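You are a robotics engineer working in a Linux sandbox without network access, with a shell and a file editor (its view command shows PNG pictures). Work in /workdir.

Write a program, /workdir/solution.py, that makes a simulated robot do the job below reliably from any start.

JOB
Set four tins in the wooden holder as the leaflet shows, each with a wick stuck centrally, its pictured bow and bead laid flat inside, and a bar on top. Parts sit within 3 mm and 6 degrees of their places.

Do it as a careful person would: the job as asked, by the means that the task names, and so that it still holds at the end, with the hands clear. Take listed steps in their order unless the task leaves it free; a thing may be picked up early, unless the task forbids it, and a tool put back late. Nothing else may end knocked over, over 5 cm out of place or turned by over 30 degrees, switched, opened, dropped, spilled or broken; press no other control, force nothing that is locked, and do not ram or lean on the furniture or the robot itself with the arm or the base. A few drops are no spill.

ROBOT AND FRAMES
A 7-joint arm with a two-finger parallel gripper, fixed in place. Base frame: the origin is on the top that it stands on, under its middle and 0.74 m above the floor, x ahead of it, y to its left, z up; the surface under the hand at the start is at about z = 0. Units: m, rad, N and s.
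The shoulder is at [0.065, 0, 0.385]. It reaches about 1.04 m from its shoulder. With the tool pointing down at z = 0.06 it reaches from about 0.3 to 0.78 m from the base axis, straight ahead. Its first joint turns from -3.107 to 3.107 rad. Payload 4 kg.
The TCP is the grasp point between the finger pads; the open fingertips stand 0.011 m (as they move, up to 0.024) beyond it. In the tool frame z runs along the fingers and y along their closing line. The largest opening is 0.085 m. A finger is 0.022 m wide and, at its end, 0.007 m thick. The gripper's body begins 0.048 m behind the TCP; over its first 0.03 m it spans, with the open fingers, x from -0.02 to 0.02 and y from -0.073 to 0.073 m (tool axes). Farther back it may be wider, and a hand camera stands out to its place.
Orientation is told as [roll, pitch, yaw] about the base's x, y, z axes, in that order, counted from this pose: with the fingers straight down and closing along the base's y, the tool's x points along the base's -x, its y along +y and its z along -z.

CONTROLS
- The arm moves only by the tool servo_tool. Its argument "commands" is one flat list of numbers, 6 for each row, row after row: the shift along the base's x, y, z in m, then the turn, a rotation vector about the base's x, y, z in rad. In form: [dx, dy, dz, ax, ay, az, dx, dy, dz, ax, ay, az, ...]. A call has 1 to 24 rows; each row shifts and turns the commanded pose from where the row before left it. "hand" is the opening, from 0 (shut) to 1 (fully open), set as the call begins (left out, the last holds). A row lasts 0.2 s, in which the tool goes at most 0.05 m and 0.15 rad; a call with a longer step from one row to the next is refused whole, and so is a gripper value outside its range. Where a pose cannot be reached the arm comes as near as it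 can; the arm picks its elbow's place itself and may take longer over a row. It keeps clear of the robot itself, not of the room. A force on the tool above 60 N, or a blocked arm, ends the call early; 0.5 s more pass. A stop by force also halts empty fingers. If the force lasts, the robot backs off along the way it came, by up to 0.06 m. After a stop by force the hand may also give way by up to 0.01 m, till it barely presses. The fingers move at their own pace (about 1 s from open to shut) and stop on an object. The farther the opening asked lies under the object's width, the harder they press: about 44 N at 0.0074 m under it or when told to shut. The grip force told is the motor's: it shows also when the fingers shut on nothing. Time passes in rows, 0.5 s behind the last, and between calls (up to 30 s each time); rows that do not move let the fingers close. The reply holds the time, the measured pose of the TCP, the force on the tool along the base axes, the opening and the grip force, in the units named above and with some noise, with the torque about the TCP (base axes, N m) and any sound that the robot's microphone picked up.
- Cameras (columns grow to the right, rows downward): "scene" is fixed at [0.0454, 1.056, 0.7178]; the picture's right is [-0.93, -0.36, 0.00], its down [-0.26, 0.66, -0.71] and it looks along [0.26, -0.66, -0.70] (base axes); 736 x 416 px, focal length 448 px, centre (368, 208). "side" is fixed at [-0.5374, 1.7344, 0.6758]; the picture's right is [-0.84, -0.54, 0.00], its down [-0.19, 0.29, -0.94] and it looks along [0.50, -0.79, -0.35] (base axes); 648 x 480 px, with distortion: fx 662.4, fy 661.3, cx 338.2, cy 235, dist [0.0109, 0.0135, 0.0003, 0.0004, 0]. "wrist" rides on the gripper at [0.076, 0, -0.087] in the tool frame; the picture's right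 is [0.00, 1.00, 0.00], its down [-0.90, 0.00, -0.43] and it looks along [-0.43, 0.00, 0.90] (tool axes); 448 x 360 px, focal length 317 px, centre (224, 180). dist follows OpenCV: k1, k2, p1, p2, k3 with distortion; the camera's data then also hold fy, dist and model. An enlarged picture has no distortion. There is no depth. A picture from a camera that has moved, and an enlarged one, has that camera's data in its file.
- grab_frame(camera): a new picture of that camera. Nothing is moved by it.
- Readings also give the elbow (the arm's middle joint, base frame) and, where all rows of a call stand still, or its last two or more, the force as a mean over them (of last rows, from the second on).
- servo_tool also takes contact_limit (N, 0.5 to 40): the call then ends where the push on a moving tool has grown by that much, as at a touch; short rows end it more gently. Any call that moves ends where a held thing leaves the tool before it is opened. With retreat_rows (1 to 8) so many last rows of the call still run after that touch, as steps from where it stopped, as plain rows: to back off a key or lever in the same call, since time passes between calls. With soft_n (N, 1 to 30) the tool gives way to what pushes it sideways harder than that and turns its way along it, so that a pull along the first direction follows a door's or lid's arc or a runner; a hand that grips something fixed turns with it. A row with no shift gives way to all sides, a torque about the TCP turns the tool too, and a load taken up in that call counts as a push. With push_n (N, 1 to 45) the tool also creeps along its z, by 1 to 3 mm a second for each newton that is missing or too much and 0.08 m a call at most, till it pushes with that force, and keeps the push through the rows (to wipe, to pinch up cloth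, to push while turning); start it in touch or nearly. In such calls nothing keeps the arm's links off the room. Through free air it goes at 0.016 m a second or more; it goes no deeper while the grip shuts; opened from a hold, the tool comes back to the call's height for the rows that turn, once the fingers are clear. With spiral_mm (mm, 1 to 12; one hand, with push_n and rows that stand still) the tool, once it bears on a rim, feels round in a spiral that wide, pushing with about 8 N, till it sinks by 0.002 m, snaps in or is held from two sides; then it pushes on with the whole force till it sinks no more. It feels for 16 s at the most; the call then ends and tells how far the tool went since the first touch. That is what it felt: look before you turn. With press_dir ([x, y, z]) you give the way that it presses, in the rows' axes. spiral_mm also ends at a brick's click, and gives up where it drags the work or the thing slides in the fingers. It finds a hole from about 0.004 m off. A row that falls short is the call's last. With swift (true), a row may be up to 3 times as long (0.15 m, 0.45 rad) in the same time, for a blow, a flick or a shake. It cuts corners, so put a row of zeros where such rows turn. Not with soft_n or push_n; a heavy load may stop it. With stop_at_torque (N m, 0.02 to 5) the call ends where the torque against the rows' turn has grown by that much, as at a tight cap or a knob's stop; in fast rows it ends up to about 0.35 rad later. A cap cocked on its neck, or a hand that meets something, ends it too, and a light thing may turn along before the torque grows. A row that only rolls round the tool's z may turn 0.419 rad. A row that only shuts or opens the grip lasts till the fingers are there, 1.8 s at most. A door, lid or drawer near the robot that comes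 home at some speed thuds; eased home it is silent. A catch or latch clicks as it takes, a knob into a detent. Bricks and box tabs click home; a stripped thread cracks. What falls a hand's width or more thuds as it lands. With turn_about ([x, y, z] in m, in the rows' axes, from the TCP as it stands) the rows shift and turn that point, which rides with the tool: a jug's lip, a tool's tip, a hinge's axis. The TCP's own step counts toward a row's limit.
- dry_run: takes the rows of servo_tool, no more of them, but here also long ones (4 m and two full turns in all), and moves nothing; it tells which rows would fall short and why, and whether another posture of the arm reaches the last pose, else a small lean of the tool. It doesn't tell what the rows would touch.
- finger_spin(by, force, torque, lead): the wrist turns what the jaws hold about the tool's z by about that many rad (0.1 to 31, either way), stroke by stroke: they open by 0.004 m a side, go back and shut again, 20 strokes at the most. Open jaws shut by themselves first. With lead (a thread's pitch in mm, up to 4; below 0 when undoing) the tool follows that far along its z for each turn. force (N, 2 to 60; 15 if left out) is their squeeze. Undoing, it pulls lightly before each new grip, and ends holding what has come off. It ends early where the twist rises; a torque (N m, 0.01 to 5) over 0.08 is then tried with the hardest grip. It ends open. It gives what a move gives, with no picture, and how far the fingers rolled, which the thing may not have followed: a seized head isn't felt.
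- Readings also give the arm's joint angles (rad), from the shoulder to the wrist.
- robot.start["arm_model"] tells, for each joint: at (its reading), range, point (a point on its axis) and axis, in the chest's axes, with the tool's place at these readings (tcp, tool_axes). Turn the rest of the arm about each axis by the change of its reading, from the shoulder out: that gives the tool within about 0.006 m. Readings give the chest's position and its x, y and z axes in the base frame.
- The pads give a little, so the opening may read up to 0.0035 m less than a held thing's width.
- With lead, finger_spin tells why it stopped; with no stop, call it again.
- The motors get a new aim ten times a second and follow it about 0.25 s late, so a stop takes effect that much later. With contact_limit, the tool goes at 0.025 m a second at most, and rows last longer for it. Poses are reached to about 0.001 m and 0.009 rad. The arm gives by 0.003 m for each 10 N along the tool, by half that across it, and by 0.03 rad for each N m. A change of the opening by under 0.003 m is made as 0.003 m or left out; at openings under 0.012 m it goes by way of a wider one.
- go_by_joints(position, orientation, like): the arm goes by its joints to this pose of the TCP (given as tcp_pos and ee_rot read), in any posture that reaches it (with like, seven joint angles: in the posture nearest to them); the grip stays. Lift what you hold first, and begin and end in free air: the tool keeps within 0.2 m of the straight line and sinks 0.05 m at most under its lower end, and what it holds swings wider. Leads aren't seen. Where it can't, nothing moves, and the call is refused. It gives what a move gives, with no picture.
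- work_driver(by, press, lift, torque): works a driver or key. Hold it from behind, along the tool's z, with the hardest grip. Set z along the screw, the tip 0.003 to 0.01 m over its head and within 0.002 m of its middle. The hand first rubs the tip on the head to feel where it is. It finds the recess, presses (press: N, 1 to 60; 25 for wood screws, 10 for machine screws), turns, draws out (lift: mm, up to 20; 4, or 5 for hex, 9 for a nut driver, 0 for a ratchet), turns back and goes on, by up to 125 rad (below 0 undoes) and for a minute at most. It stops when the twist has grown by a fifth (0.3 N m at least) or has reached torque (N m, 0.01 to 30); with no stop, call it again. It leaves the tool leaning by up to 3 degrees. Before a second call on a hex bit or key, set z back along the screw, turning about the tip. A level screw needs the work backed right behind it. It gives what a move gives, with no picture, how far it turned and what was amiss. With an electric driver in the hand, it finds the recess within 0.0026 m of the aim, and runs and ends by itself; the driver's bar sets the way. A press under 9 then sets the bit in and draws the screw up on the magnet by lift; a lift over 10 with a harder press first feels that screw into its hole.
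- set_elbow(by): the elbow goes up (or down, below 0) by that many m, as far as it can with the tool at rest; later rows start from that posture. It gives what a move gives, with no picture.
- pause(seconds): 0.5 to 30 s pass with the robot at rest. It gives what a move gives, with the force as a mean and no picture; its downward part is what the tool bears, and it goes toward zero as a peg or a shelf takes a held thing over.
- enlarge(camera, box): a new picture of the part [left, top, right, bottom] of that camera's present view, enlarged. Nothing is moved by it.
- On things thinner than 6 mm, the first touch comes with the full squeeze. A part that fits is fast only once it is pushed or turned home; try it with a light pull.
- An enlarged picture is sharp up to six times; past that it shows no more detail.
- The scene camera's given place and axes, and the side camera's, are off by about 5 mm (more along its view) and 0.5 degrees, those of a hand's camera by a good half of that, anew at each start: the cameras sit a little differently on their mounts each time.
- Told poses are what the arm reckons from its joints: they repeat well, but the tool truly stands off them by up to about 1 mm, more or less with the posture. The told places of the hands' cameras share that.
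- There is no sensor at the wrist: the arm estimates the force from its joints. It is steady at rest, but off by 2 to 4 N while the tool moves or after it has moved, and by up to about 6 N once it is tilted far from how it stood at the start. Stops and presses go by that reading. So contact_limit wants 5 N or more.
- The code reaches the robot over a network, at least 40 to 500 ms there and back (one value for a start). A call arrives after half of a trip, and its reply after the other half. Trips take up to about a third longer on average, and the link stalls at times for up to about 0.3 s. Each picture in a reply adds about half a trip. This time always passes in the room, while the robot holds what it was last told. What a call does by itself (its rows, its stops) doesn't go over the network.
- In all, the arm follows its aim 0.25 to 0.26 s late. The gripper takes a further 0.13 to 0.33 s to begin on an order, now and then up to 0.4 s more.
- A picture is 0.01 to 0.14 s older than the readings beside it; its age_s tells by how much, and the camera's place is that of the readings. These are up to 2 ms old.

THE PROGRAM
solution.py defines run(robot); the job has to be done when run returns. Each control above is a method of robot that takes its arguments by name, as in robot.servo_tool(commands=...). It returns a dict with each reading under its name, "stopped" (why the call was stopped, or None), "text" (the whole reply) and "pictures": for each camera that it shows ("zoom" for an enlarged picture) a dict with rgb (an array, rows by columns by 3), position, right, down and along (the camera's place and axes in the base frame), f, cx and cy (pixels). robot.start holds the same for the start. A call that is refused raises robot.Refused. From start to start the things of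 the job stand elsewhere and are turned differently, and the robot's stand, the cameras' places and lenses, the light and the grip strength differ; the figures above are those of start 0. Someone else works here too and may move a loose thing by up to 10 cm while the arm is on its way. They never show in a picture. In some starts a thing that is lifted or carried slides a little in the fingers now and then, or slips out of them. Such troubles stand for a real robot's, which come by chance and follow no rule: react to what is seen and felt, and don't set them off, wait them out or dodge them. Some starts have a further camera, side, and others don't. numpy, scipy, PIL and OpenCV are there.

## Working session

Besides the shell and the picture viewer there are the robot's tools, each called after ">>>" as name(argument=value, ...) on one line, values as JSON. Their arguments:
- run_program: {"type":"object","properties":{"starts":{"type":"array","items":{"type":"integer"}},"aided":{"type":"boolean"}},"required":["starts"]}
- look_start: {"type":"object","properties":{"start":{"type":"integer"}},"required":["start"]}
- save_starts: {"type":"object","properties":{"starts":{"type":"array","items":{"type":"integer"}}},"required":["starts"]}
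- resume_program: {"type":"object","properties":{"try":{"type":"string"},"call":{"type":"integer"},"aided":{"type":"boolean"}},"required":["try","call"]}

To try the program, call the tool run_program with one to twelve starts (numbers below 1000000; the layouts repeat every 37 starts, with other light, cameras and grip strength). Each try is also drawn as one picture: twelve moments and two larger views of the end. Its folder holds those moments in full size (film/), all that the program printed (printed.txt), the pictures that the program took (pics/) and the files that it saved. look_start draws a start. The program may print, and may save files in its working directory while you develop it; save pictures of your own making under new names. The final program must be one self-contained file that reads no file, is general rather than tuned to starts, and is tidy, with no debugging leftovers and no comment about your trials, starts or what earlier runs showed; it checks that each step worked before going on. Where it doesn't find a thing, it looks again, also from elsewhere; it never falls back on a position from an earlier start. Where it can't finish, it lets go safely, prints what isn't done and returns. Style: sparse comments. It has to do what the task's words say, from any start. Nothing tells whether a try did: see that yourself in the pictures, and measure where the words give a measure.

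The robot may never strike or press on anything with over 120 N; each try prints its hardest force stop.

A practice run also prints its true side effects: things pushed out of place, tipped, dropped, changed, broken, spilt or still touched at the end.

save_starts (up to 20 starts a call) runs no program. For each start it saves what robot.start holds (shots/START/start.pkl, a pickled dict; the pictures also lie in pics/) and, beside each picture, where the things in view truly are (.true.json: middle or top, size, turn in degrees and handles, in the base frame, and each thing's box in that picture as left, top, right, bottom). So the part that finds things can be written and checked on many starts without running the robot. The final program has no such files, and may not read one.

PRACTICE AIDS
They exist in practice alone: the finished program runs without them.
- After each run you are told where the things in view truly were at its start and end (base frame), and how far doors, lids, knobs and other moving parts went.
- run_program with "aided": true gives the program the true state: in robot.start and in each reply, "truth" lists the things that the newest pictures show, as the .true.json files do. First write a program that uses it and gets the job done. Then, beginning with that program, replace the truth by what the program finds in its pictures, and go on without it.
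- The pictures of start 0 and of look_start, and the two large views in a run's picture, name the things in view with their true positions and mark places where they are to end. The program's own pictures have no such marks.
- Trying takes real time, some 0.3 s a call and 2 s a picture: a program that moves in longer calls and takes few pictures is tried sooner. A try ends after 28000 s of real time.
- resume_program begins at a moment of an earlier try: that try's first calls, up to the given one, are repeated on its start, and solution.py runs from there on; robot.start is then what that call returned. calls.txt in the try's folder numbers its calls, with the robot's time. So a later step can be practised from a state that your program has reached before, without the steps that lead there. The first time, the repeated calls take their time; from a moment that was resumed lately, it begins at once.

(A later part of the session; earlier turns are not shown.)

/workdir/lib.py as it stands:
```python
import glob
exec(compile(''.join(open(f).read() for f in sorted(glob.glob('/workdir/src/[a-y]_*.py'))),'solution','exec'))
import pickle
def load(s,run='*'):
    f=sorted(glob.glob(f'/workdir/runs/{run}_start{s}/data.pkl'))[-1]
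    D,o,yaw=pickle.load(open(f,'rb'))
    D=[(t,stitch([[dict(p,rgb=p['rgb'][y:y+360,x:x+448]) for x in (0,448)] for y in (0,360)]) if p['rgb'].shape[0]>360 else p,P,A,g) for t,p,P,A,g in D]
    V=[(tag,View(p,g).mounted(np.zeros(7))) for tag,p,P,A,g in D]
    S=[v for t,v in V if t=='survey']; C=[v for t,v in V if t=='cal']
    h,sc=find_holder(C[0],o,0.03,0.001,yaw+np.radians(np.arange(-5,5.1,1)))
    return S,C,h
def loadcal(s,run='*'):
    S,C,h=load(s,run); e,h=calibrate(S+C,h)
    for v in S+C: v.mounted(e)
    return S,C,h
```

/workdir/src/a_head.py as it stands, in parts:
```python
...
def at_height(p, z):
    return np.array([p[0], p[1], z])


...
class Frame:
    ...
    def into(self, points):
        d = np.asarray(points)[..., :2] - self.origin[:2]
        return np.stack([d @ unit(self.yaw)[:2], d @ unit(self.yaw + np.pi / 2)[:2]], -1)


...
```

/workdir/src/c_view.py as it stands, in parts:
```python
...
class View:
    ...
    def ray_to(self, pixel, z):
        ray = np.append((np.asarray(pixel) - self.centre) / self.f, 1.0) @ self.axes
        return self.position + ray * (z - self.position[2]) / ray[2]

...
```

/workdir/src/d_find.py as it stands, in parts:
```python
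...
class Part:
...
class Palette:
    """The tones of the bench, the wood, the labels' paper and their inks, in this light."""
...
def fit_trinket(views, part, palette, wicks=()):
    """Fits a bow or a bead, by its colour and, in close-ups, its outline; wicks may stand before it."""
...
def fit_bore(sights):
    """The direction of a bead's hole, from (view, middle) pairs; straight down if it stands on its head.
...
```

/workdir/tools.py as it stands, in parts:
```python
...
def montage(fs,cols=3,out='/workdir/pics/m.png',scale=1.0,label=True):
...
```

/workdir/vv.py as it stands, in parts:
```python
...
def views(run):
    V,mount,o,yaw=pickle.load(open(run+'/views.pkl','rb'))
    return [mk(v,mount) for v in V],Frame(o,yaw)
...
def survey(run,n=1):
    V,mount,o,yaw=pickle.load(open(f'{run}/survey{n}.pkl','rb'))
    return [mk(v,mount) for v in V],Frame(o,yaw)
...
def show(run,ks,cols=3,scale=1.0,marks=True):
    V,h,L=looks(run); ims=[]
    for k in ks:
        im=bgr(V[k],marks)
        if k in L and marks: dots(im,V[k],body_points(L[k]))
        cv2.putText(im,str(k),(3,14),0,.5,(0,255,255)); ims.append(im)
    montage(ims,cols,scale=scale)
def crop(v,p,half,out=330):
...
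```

View /workdir/pics/m2.png

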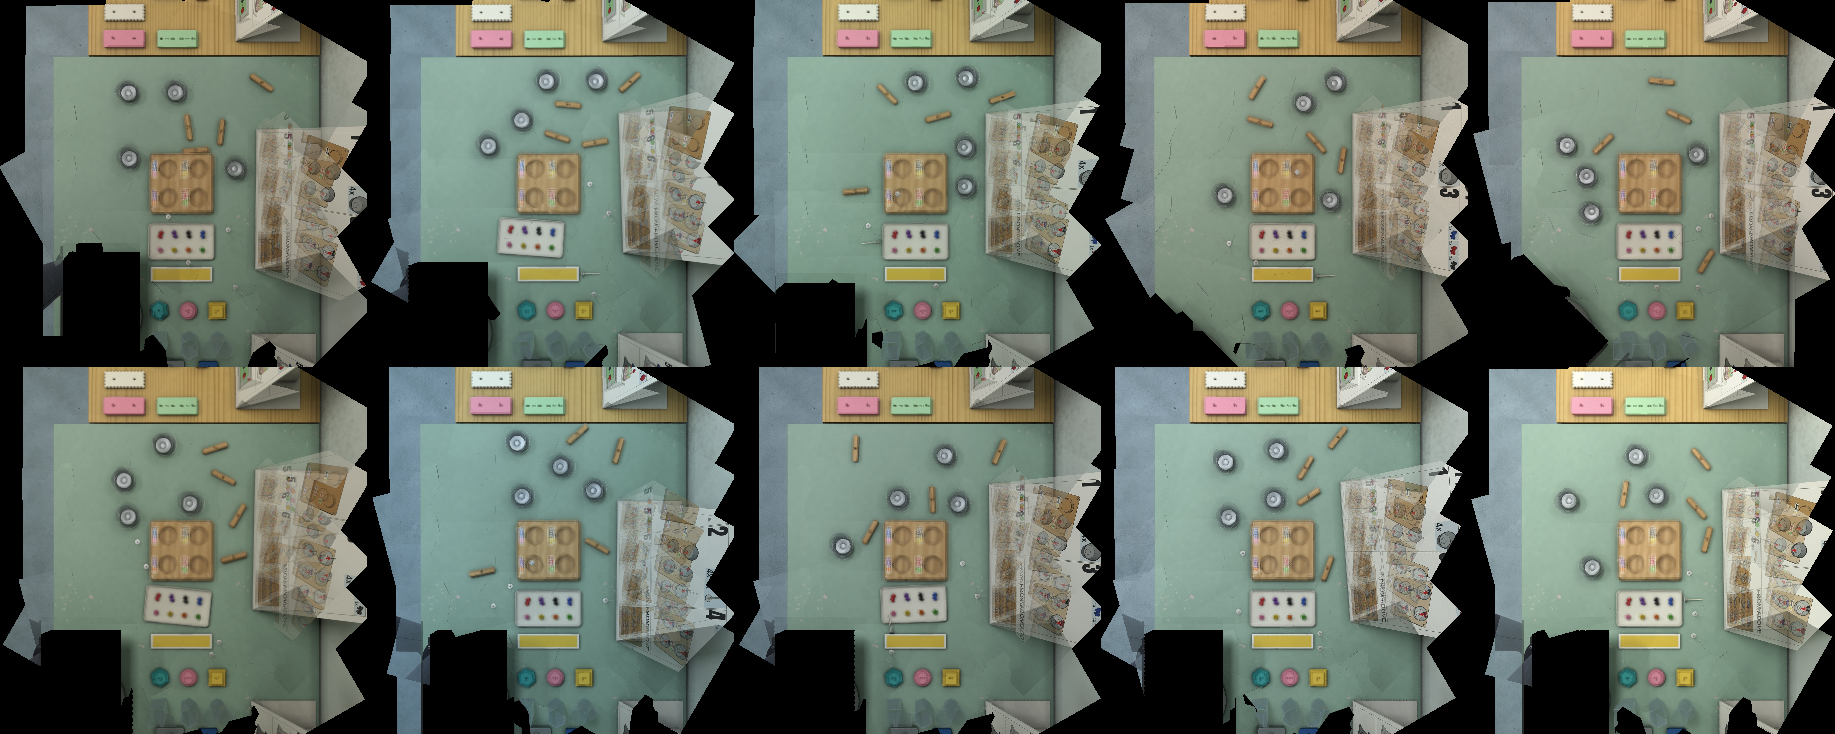

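```bash
cd /workdir; python -c "
from vv import *
show('runs/071_start4',[256,260,264,266,270,293,297],4,marks=True)
"; SKIP='glide' ./cl 071 4 2965 2995; SKIP='glide' ./cl 071 4 1410 1660 | head -40
```

```text
2965s I #292 3 | tin [-0.83 -0.02] m0.28 | wick [-2.98 0.58] m1.01 | bow [10.12 -0.13] 2.9 m0.69 | bead [-14.78 -0.46] m0.74
2965s PLAN 3 bar [-180. -20. 0.] yaw 90.0 sc 0.51 cost 0.0 twist 0.1 w 0.026
2975s look #293 bar [-180.79 -17.76 0. ] yaw 90.2 sc 1.00 d [-0.79 2.24] 0.2 
2979s feel [ 0.48 -0.17 -13.88] False z 28.6 F [-0.8 -1.2 3.2]
!! bar 4: the grip on a bar failed
1410s STOP stopped in row 5: the force on the tool changed by as much as was asked
1412s feel [ 0.38 -0.16 -13.5 ] True z 29.4 F [-0.8 -1.1 2.2]
1416s parked
1440s STOP stopped in row 3: the force on the tool changed by as much as was asked
1442s STOP stopped in row 1: the force on the tool changed by as much as was asked
1442s feel [-0. -0. -8.] True z 37.1 F [ 1.3 -1.2 3.3]
1448s W roll True [11.31 0. -0. ] 
1470s STOP stopped in row 3: the force on the tool changed by as much as was asked
1471s STOP stopped in row 1: the force on the tool changed by as much as was asked
1471s feel [-0. -0. -8.] True z 36.5 F [ 0.5 -1.2 2.8]
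1478s W roll True [11.21 1.49 -0. ] 
1500s STOP stopped in row 3: the force on the tool changed by as much as was asked
1501s feel [-0. -0. -8.] True z 36.8 F [-1.4 -0.3 3.7]
1507s W roll True [-8.35 -0.58 -0. ] 
1530s STOP stopped in row 3: the force on the tool changed by as much as was asked
1531s STOP stopped in row 1: the force on the tool changed by as much as was asked
1531s feel [-0. -0. -8.] True z 37.1 F [-0.2 -0.3 2.7]
1537s W roll True [11.31 0. -0. ] 
1559s STOP stopped in row 3: the force on the tool changed by as much as was asked
1560s STOP stopped in row 1: the force on the tool changed by as much as was asked
1560s feel [-0. -0. -8.] True z 36.5 F [-1. -1.2 2.6]
1566s W roll True [11.29 0.73 -0. ] 
1592s STOP stopped in row 3: the force on the tool changed by as much as was asked
1594s STOP stopped in row 1: the force on the tool changed by as much as was asked
1594s feel [-0. -0. -8.] True z 36.7 F [-1.6 -1.5 2.7]
1599s W roll True [-8.06 -2.88 -0. ] 
1620s STOP stopped in row 3: the force on the tool changed by as much as was asked
1621s STOP stopped in row 1: the force on the tool changed by as much as was asked
1621s feel [-0. -0. -8.] True z 37.0 F [-0.9 -3.3 3.3]
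1628s W roll True [11.31 0. -0. ] 
!! bead 4: a bead is not where it was
```

View /workdir/pics/m.png

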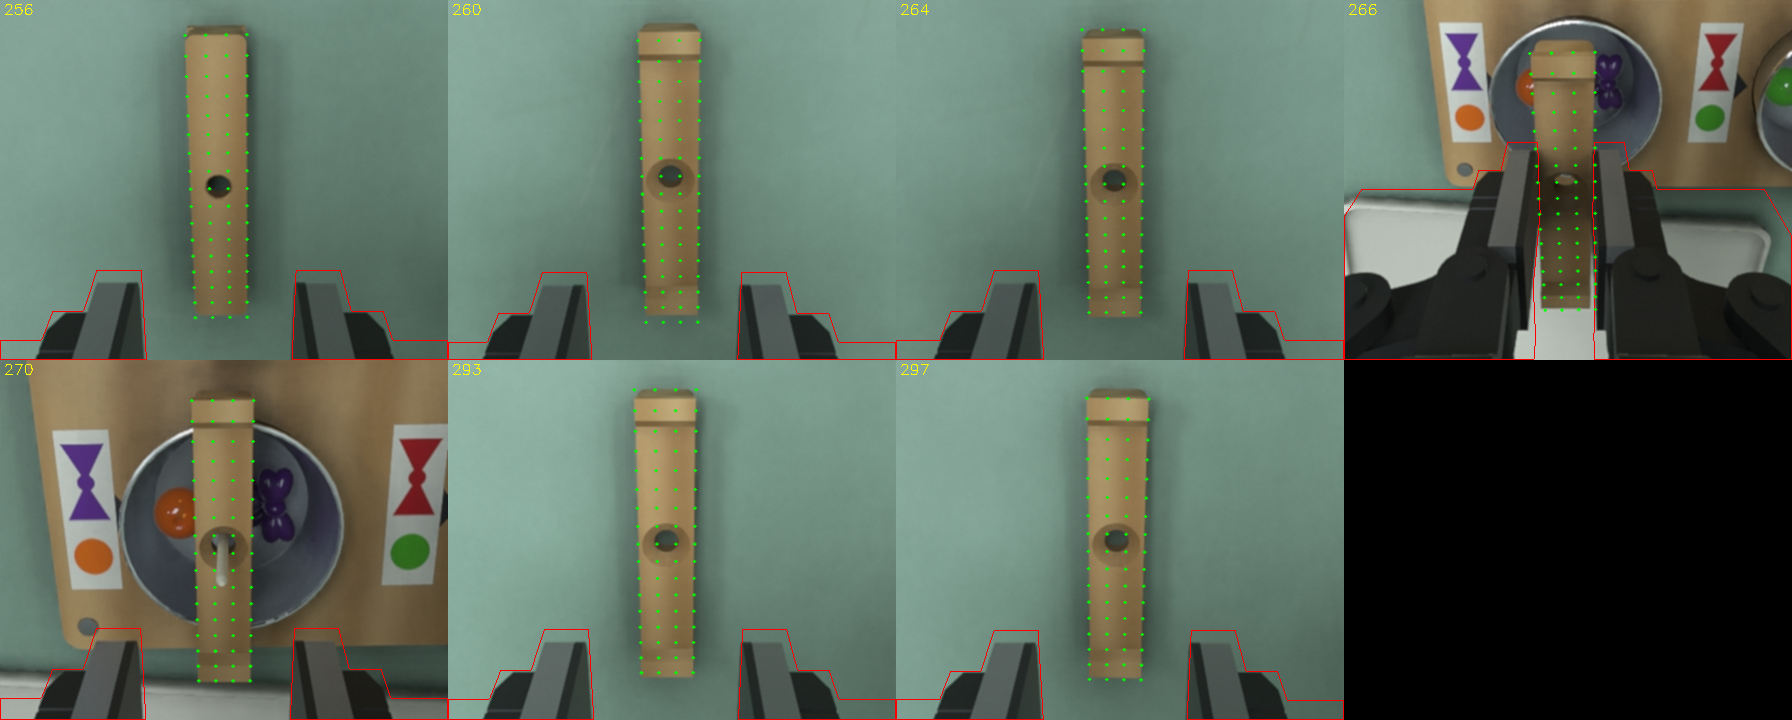

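```bash
cd /workdir; cat > t_b4.py <<'E'
from vv import *
V,h=views('runs/071_start4')
S,_=survey('runs/071_start4',1); pal=Palette(S,h)
ims=[]
for i in range(146,170,3):
    vs=V[i:i+3]
    # triangulate centre
    p=np.mean([v.ray_to(np.array([224,180.]),0.007) for v in vs],0)
    b=Part('bead',at_height(p,0),tone=pal.inks['bead'][3])
    b=fit_trinket(vs,b,pal); b=fit_trinket(vs,b,pal)
    bore=fit_bore([(v,fit_trinket([v],b,pal).middle) for v in vs])
    print(i,h.into(b.foot)*1000,round(b.score,2),bore)
    for v in vs: ims.append(crop(v,b.middle,0.009,200)[0])
montage([ims[3*c+r] for r in range(3) for c in range(len(ims)//3)],len(ims)//3)
E
python t_b4.py
```

```text
146 [-161.44  -40.83] 0.89 [-0. -0. -1.]
149 [-151.68  -38.2 ] 0.53 [0.93 0.12 0.35]
152 [-152.77  -38.21] 0.77 [0.88 0.1  0.47]
155 [-161.39  -38.03] 0.67 [-0.38 -0.31  0.87]
158 [-152.79  -38.72] 0.4 [0.97 0.03 0.25]
161 [-151.81  -37.13] 0.92 [0.87 0.31 0.37]
164 [-160.08  -40.01] 0.65 [-0. -0. -1.]
167 [-160.76  -40.87] 0.11 [-0. -0. -1.]
```

View /workdir/pics/m.png

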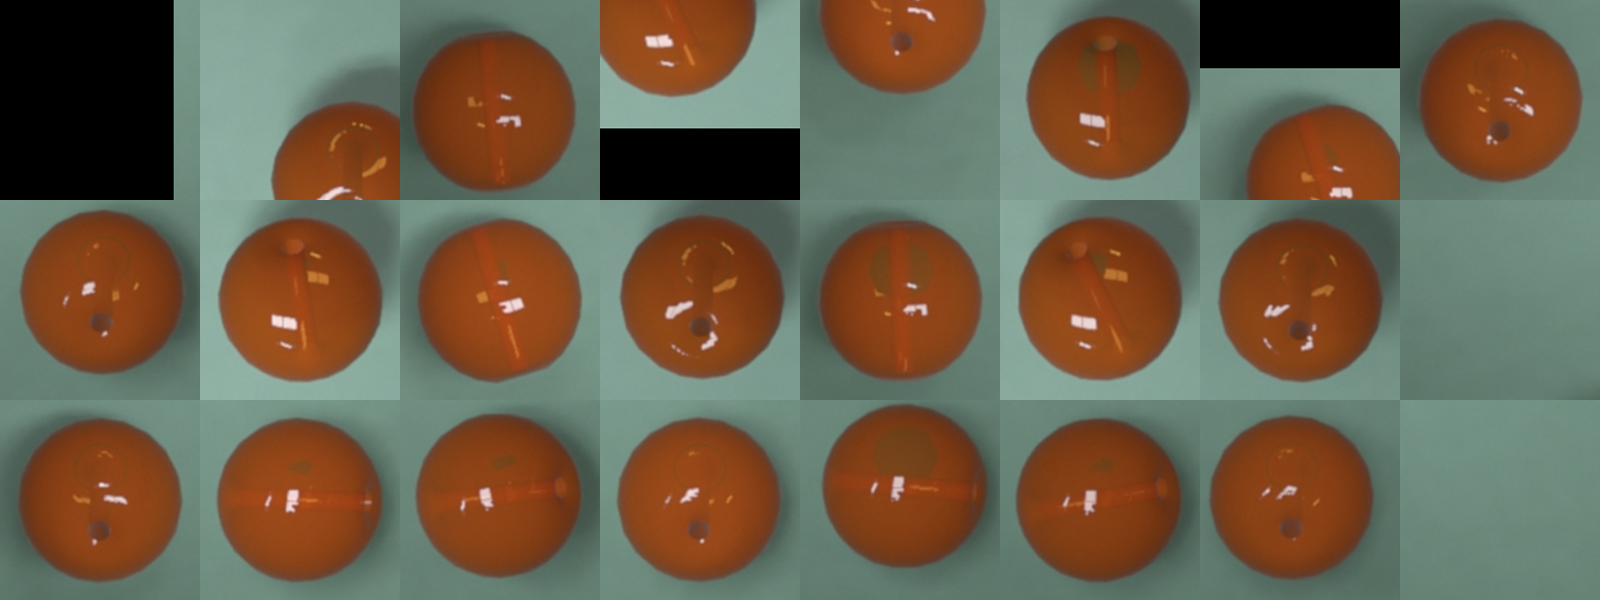

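```bash
cd /workdir && wc -l src/*.py && cat src/a_head.py src/b_hand.py
```

```text
   109 src/a_head.py
   226 src/b_hand.py
   180 src/c_view.py
   509 src/d_find.py
   189 src/e_world.py
   132 src/f_grips.py
   836 src/g_job.py
     9 src/z_run.py
  2190 total
"""Sets four candle tins in their holder, each with a wick, a bow, a bead and a bar."""
import itertools
from collections import Counter
from dataclasses import dataclass, field, replace
from functools import cached_property

import cv2
import numpy as np
from scipy import ndimage
from scipy.optimize import least_squares, minimize
from scipy.spatial import cKDTree
from scipy.spatial.transform import Rotation

UP = np.array([0.0, 0.0, 1.0])

# Sizes in metres. The holder's x runs from a label to its pocket, its y along the bars.
HOLDER_LOW, HOLDER_HIGH, HOLDER_TOP = np.array([-0.099, -0.0885]), np.array([0.0885, 0.0885]), 0.014
POCKETS = np.array([[-0.046, 0.043], [0.046, 0.043], [0.046, -0.043], [-0.046, -0.043]])
POCKET_R, POCKET_FLOOR = 0.026, 0.006
LABELS, LABEL_HALF = POCKETS + [-0.041, 0.0], np.array([0.0076, 0.024])
DISCS, SYMBOLS = LABELS + [0.0, -0.0134], LABELS + [0.0, 0.0091]
TIN_R, TIN_FOOT_R, TIN_H, TIN_FLOOR, FLOOR_R = 0.029, 0.023, 0.026, 0.002, 0.0221
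WICK_H, TAB_R, STEM_R = 0.054, 0.0075, 0.00115
BAR_HALF, BAR_H = np.array([0.038, 0.007]), 0.011
BEAD_R, BEAD_MID, BEAD_H, BORE_R = 0.0074, 0.007, 0.014, 0.0009
BOW_HALF, BOW_H = np.array([0.0065, 0.0115]), 0.008


class Trouble(Exception):
    """A step did not work out."""


def unit(angle):
    return np.array([np.cos(angle), np.sin(angle), 0.0])


def normal(v):
    return v / (np.linalg.norm(v, axis=-1, keepdims=True) + 1e-12)


def wrap(angle):
    return (angle + np.pi) % (2 * np.pi) - np.pi


def heading(v):
    return np.arctan2(v[1], v[0])


def turn(rotvec):
    return Rotation.from_rotvec(rotvec).as_matrix()


def at_height(p, z):
    return np.array([p[0], p[1], z])


def apart(a, b):
    return float(np.hypot(a[0] - b[0], a[1] - b[1]))


def ring(radius, z, n=36):
    a = np.arange(n) * 2 * np.pi / n
    return np.column_stack([radius * np.cos(a), radius * np.sin(a), np.full(n, z)])


def corners(low, high):
    return np.array(list(itertools.product(*zip(low, high))), float)


def lattice(low, high, step):
    axes = [np.linspace(a, b, int(np.ceil((b - a) / step)) + 1) for a, b in zip(low, high)]
    return np.stack(np.meshgrid(*axes), -1).reshape(-1, len(axes))


@dataclass
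class Frame:
    """A place and a heading on the bench."""
    origin: np.ndarray
    yaw: float = 0.0

    def out(self, local, z=0.0):
        local = np.asarray(local, float)
        return (at_height(self.origin, z) + local[..., :1] * unit(self.yaw)
                + local[..., 1:2] * unit(self.yaw + np.pi / 2))

    def into(self, points):
        d = np.asarray(points)[..., :2] - self.origin[:2]
        return np.stack([d @ unit(self.yaw)[:2], d @ unit(self.yaw + np.pi / 2)[:2]], -1)


class Grid:
    """A square raster about the origin of a frame; columns follow its x and rows its y."""

    def __init__(self, frame, half, step):
        self.frame, self.step, self.mid = frame, step, int(round(half / step))
        axis = np.arange(-self.mid, self.mid + 1) * step
        self.local = np.stack(np.meshgrid(axis, axis), -1)
        self.shape = self.local.shape[:2]

    def points(self, z):
        return self.frame.out(self.local, z)

    def place(self, col, row, z=0.0):
        return self.frame.out((np.array([col, row]) - self.mid) * self.step, z)

    def cell(self, points):
        return self.frame.into(points) / self.step + self.mid


# ---------------------------------------------------------------- the hand and the arm

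CAMERA_AT, CAMERA_TILT = np.array([0.076, 0.0, -0.0857]), 0.445
CAMERA_AXES = np.array([[0, 1, 0], [-np.cos(CAMERA_TILT), 0, -np.sin(CAMERA_TILT)],
                        [-np.sin(CAMERA_TILT), 0, np.cos(CAMERA_TILT)]])
SHOULDER, WRIST_TO_TCP = np.array([0.06, 0.0, 0.385]), 0.3095
FULL_GAP, PAD_HALF = 0.085, 0.011


@dataclass
class Pose:
    """The TCP and the tool's axes (columns: camera side, closing line, fingers)."""
    p: np.ndarray
    axes: np.ndarray

    def out(self, local):
        return self.p + np.asarray(local) @ self.axes.T

    def into(self, points):
        return (np.asarray(points) - self.p) @ self.axes

    def moved(self, shift):
        return Pose(self.p + shift, self.axes)

    def above(self, z):
        return self.moved(max(0.0, z - self.p[2]) * UP)

    def backed(self, distance):
        return self.moved(-distance * self.axes[:, 2])

    @property
    def wrist(self):
        return self.p - WRIST_TO_TCP * self.axes[:, 2] - SHOULDER

    @property
    def tilt(self):
        axis = np.cross(UP, -self.axes[:, 2])
        return axis / max(np.linalg.norm(axis), 1e-9) * np.arccos(np.clip(-self.axes[2, 2], -1, 1))

    @property
    def twist(self):
        """How far the camera is turned from pointing away from the robot."""
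        return wrap(heading(turn(-self.tilt) @ self.axes[:, 0]) - heading(self.wrist))


def tool_axes(side, lean=0.0, toward=0.0):
    """The camera to the heading `side`, the top of the hand leaning to the heading `toward`."""
    upright = np.column_stack([unit(side), unit(side - np.pi / 2), -UP])
    return turn(lean * np.cross(UP, unit(toward))) @ upright


def tip_reach(gap):
    """How far the fingertips stand beyond the TCP."""
    return np.sqrt(0.0575 ** 2 - (gap / 2 - 0.0055) ** 2) - 0.033


def finger_boxes(gap):
    tip, y = tip_reach(gap), gap / 2
    one = [((-PAD_HALF, y, tip - 0.04), (PAD_HALF, y + 0.0075, tip)),
           ((-0.008, y, tip - 0.03), (0.008, y + 0.0135, tip - 0.008)),
           ((-0.0195, 0.9 * y, tip - 0.06), (0.0195, y + 0.03, tip - 0.032))]
    other = [((low[0], -high[1], low[2]), (high[0], -low[1], high[2])) for low, high in one]
    return one + other


def body_boxes(gap):
    half = 0.058 + 0.18 * gap
    return [((-0.022, -half, -0.085), (0.022, half, -0.045)),
            ((-0.046, -0.046, -0.35), (0.046, 0.046, -0.07)),
            ((0.03, -0.025, -0.125), (0.105, 0.025, -0.068)),
            ((0.03, -0.047, -0.21), (0.085, 0.047, -0.15)),
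            ((-0.075, -0.025, -0.11), (-0.03, 0.025, -0.055))]


def lowest(pose, boxes):
    return min(pose.out(corners(low, high))[:, 2].min() for low, high in boxes)


def camera_pose(target, distance, side, slant):
    """The pose from which the camera looks at a target; with slant 0 it looks straight down."""
    axes = tool_axes(side, CAMERA_TILT + slant, side + np.pi)
    return Pose(target - axes @ (distance * CAMERA_AXES[2] + CAMERA_AT), axes)


def wrist_bend(pose):
    """The fingers' direction along the forearm, below it and beside it, with the elbow up."""
    wrist, upper, fore = pose.wrist, 0.4207, 0.3144
    span, out = np.linalg.norm(wrist), unit(heading(wrist))
    slope = np.arccos(wrist[2] / span) + np.arccos(np.clip((fore ** 2 + span ** 2 - upper ** 2) / (2 * fore * span), -1, 1))
    forearm, beside = np.sin(slope) * out + np.cos(slope) * UP, np.cross(UP, out)
    return np.array([forearm, np.cross(beside, forearm), beside]) @ pose.axes[:, 2]


def within_reach(pose):
    wrist = pose.wrist
    return (np.linalg.norm(wrist) < 0.725 and np.hypot(*wrist[:2]) > 0.252 and abs(pose.twist) < 2.75
            and wrist_bend(pose)[0] > np.cos(1.95))


def sweep(start, twist, goal, steps=1):
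    """Poses from start to goal that go round the robot and spare the last joint its stop, so many to a row."""
    a, b = start.wrist, goal.wrist
    swing = wrap(heading(b) - heading(a))
    size = max(np.linalg.norm(goal.p - start.p) / 0.035, np.linalg.norm(b - a) / 0.04, abs(swing) / 0.1,
               np.hypot(goal.twist - twist + swing, np.linalg.norm(goal.tilt - start.tilt)) / 0.12)
    poses = []
    for s in np.linspace(0, 1, steps * (int(size) + 1) + 1)[1:]:
        bearing = heading(a) + s * swing
        axes = turn(start.tilt + s * (goal.tilt - start.tilt)) @ tool_axes(bearing + twist + s * (goal.twist - twist))
        out = (1 - s) * np.hypot(*a[:2]) + s * np.hypot(*b[:2])
        p = SHOULDER + out * unit(bearing) + WRIST_TO_TCP * axes[:, 2]
        poses.append(Pose(at_height(p, start.p[2] + s * (goal.p[2] - start.p[2])), axes))
    return poses


def line(start, goal, step=0.03):
    spin = Rotation.from_matrix(goal.axes @ start.axes.T).as_rotvec()
    n = int(max(np.linalg.norm(goal.p - start.p) / step, np.linalg.norm(spin) / 0.12)) + 1
    return [Pose(start.p + (goal.p - start.p) * k / n, turn(spin * k / n) @ start.axes) for k in range(1, n + 1)]


def rows_of(start, poses):
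    rows = []
    for a, b in zip([start] + poses, poses):
        for c in line(a, b, 0.048):
            rows.append([*(c.p - a.p), *Rotation.from_matrix(c.axes @ a.axes.T).as_rotvec()])
            a = c
    return rows


class Arm:
    def __init__(self, robot):
        self.robot, self.level = robot, 0.0
        self.note(robot.start)

    def note(self, reply):
        self.reply, self.gap = reply, reply["finger_gap"]
        axes = Rotation.from_euler("xyz", reply["ee_rot"]).as_matrix() @ np.diag([-1.0, 1.0, -1.0])
        self.pose = Pose(np.array(reply["tcp_pos"]) - self.level * UP, axes)
        self.force = np.array(reply["wrist_force"], float)
        return reply["stopped"]

    @property
    def twist(self):
        q = self.reply["joint angles"]
        wound = q[6] + q[4] * np.cos(q[5])
        return wound + wrap(self.pose.twist - wound)

    def send(self, rows, **options):
        """Runs the rows, as far as the arm can follow them; tells why they were stopped, or None."""
        for batch in (np.array(rows[k:k + 24], float) for k in range(0, len(rows), 24)):
            goal = self.pose.p + batch[:, :3].sum(0)
            stopped = self.note(self.robot.servo_tool(commands=batch.ravel().tolist(), **options))
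            if stopped or np.linalg.norm(goal - self.pose.p) > 0.02:
                return stopped
        return None

    def at(self, goal, distance, angle):
        return np.linalg.norm(self.pose.p - goal.p) < distance and np.linalg.norm(self.pose.axes - goal.axes) < 1.41 * angle

    def follow(self, poses, **options):
        return self.send(rows_of(self.pose, poses) + [[0.0] * 6], **options)

    def shift(self, by, step=0.02, **options):
        n = int(np.linalg.norm(by) / step) + 1
        return self.send([[*(np.asarray(by) / n), 0.0, 0.0, 0.0]] * n, **options)

    def rest(self, rows=2):
        return self.send([[0.0] * 6] * rows)

    def open_to(self, gap):
        return self.send([[0.0] * 6], hand=float(np.clip(gap / FULL_GAP, 0, 1)))

    def settle(self, goal):
        """Works off what is left between the TCP and its goal."""
        for _ in range(3):
            miss = goal.p - self.pose.p
            if np.linalg.norm(miss) < 0.0007:
                break
            stopped = self.shift(0.5 * miss)
            if stopped:
                return stopped
        return None

    def glide(self, goal, way):
        """Closes in on a goal along a level way, never turning back: a joint that reverses jumps a little."""
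        for most in (0.0004, 0.002, 0.002, 0.002, 0.002):
            left = (goal.p - self.pose.p) @ way
            stopped = left > 0.00012 and self.shift(min(0.9 * left, most) * way)
            if stopped or left <= 0.00012:
                return stopped
        return None

    @property
    def flipped(self):
        """Whether the forearm has rolled over, so that the wrist's joints are near their stops."""
        return abs(self.reply["joint angles"][4]) > 1.9

    def unflip(self):
        """Rolls the forearm back; the tool swings out a little and returns to its pose."""
        q = self.reply["joint angles"]
        like = [heading(self.pose.wrist), q[1], 0.0, q[3], 0.0, -q[5], wrap(self.twist)]
        try:
            return self.note(self.robot.go_by_joints(position=list(self.reply["tcp_pos"]), orientation=list(self.reply["ee_rot"]),
                                                     like=[float(x) for x in like]))
        except self.robot.Refused:
            return None

    def raise_elbow(self):
        aside = (np.array(self.reply["elbow"]) - SHOULDER) @ unit(heading(self.pose.wrist) + np.pi / 2)
        if abs(aside) > 0.1:
            try:
                self.note(self.robot.set_elbow(by=0.1))
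            except self.robot.Refused:
                pass

    def can_follow(self, poses):
        keep = sorted(set(np.linspace(0, len(poses) - 1, 12).round().astype(int)))
        poses = [self.pose] + [poses[k] for k in keep]
        rows = [[*(b.p - a.p), *Rotation.from_matrix(b.axes @ a.axes.T).as_rotvec()] for a, b in zip(poses, poses[1:])]
        try:
            return "fall short" not in self.robot.dry_run(commands=[float(x) for row in rows for x in row])["text"]
        except self.robot.Refused:
            return False
```

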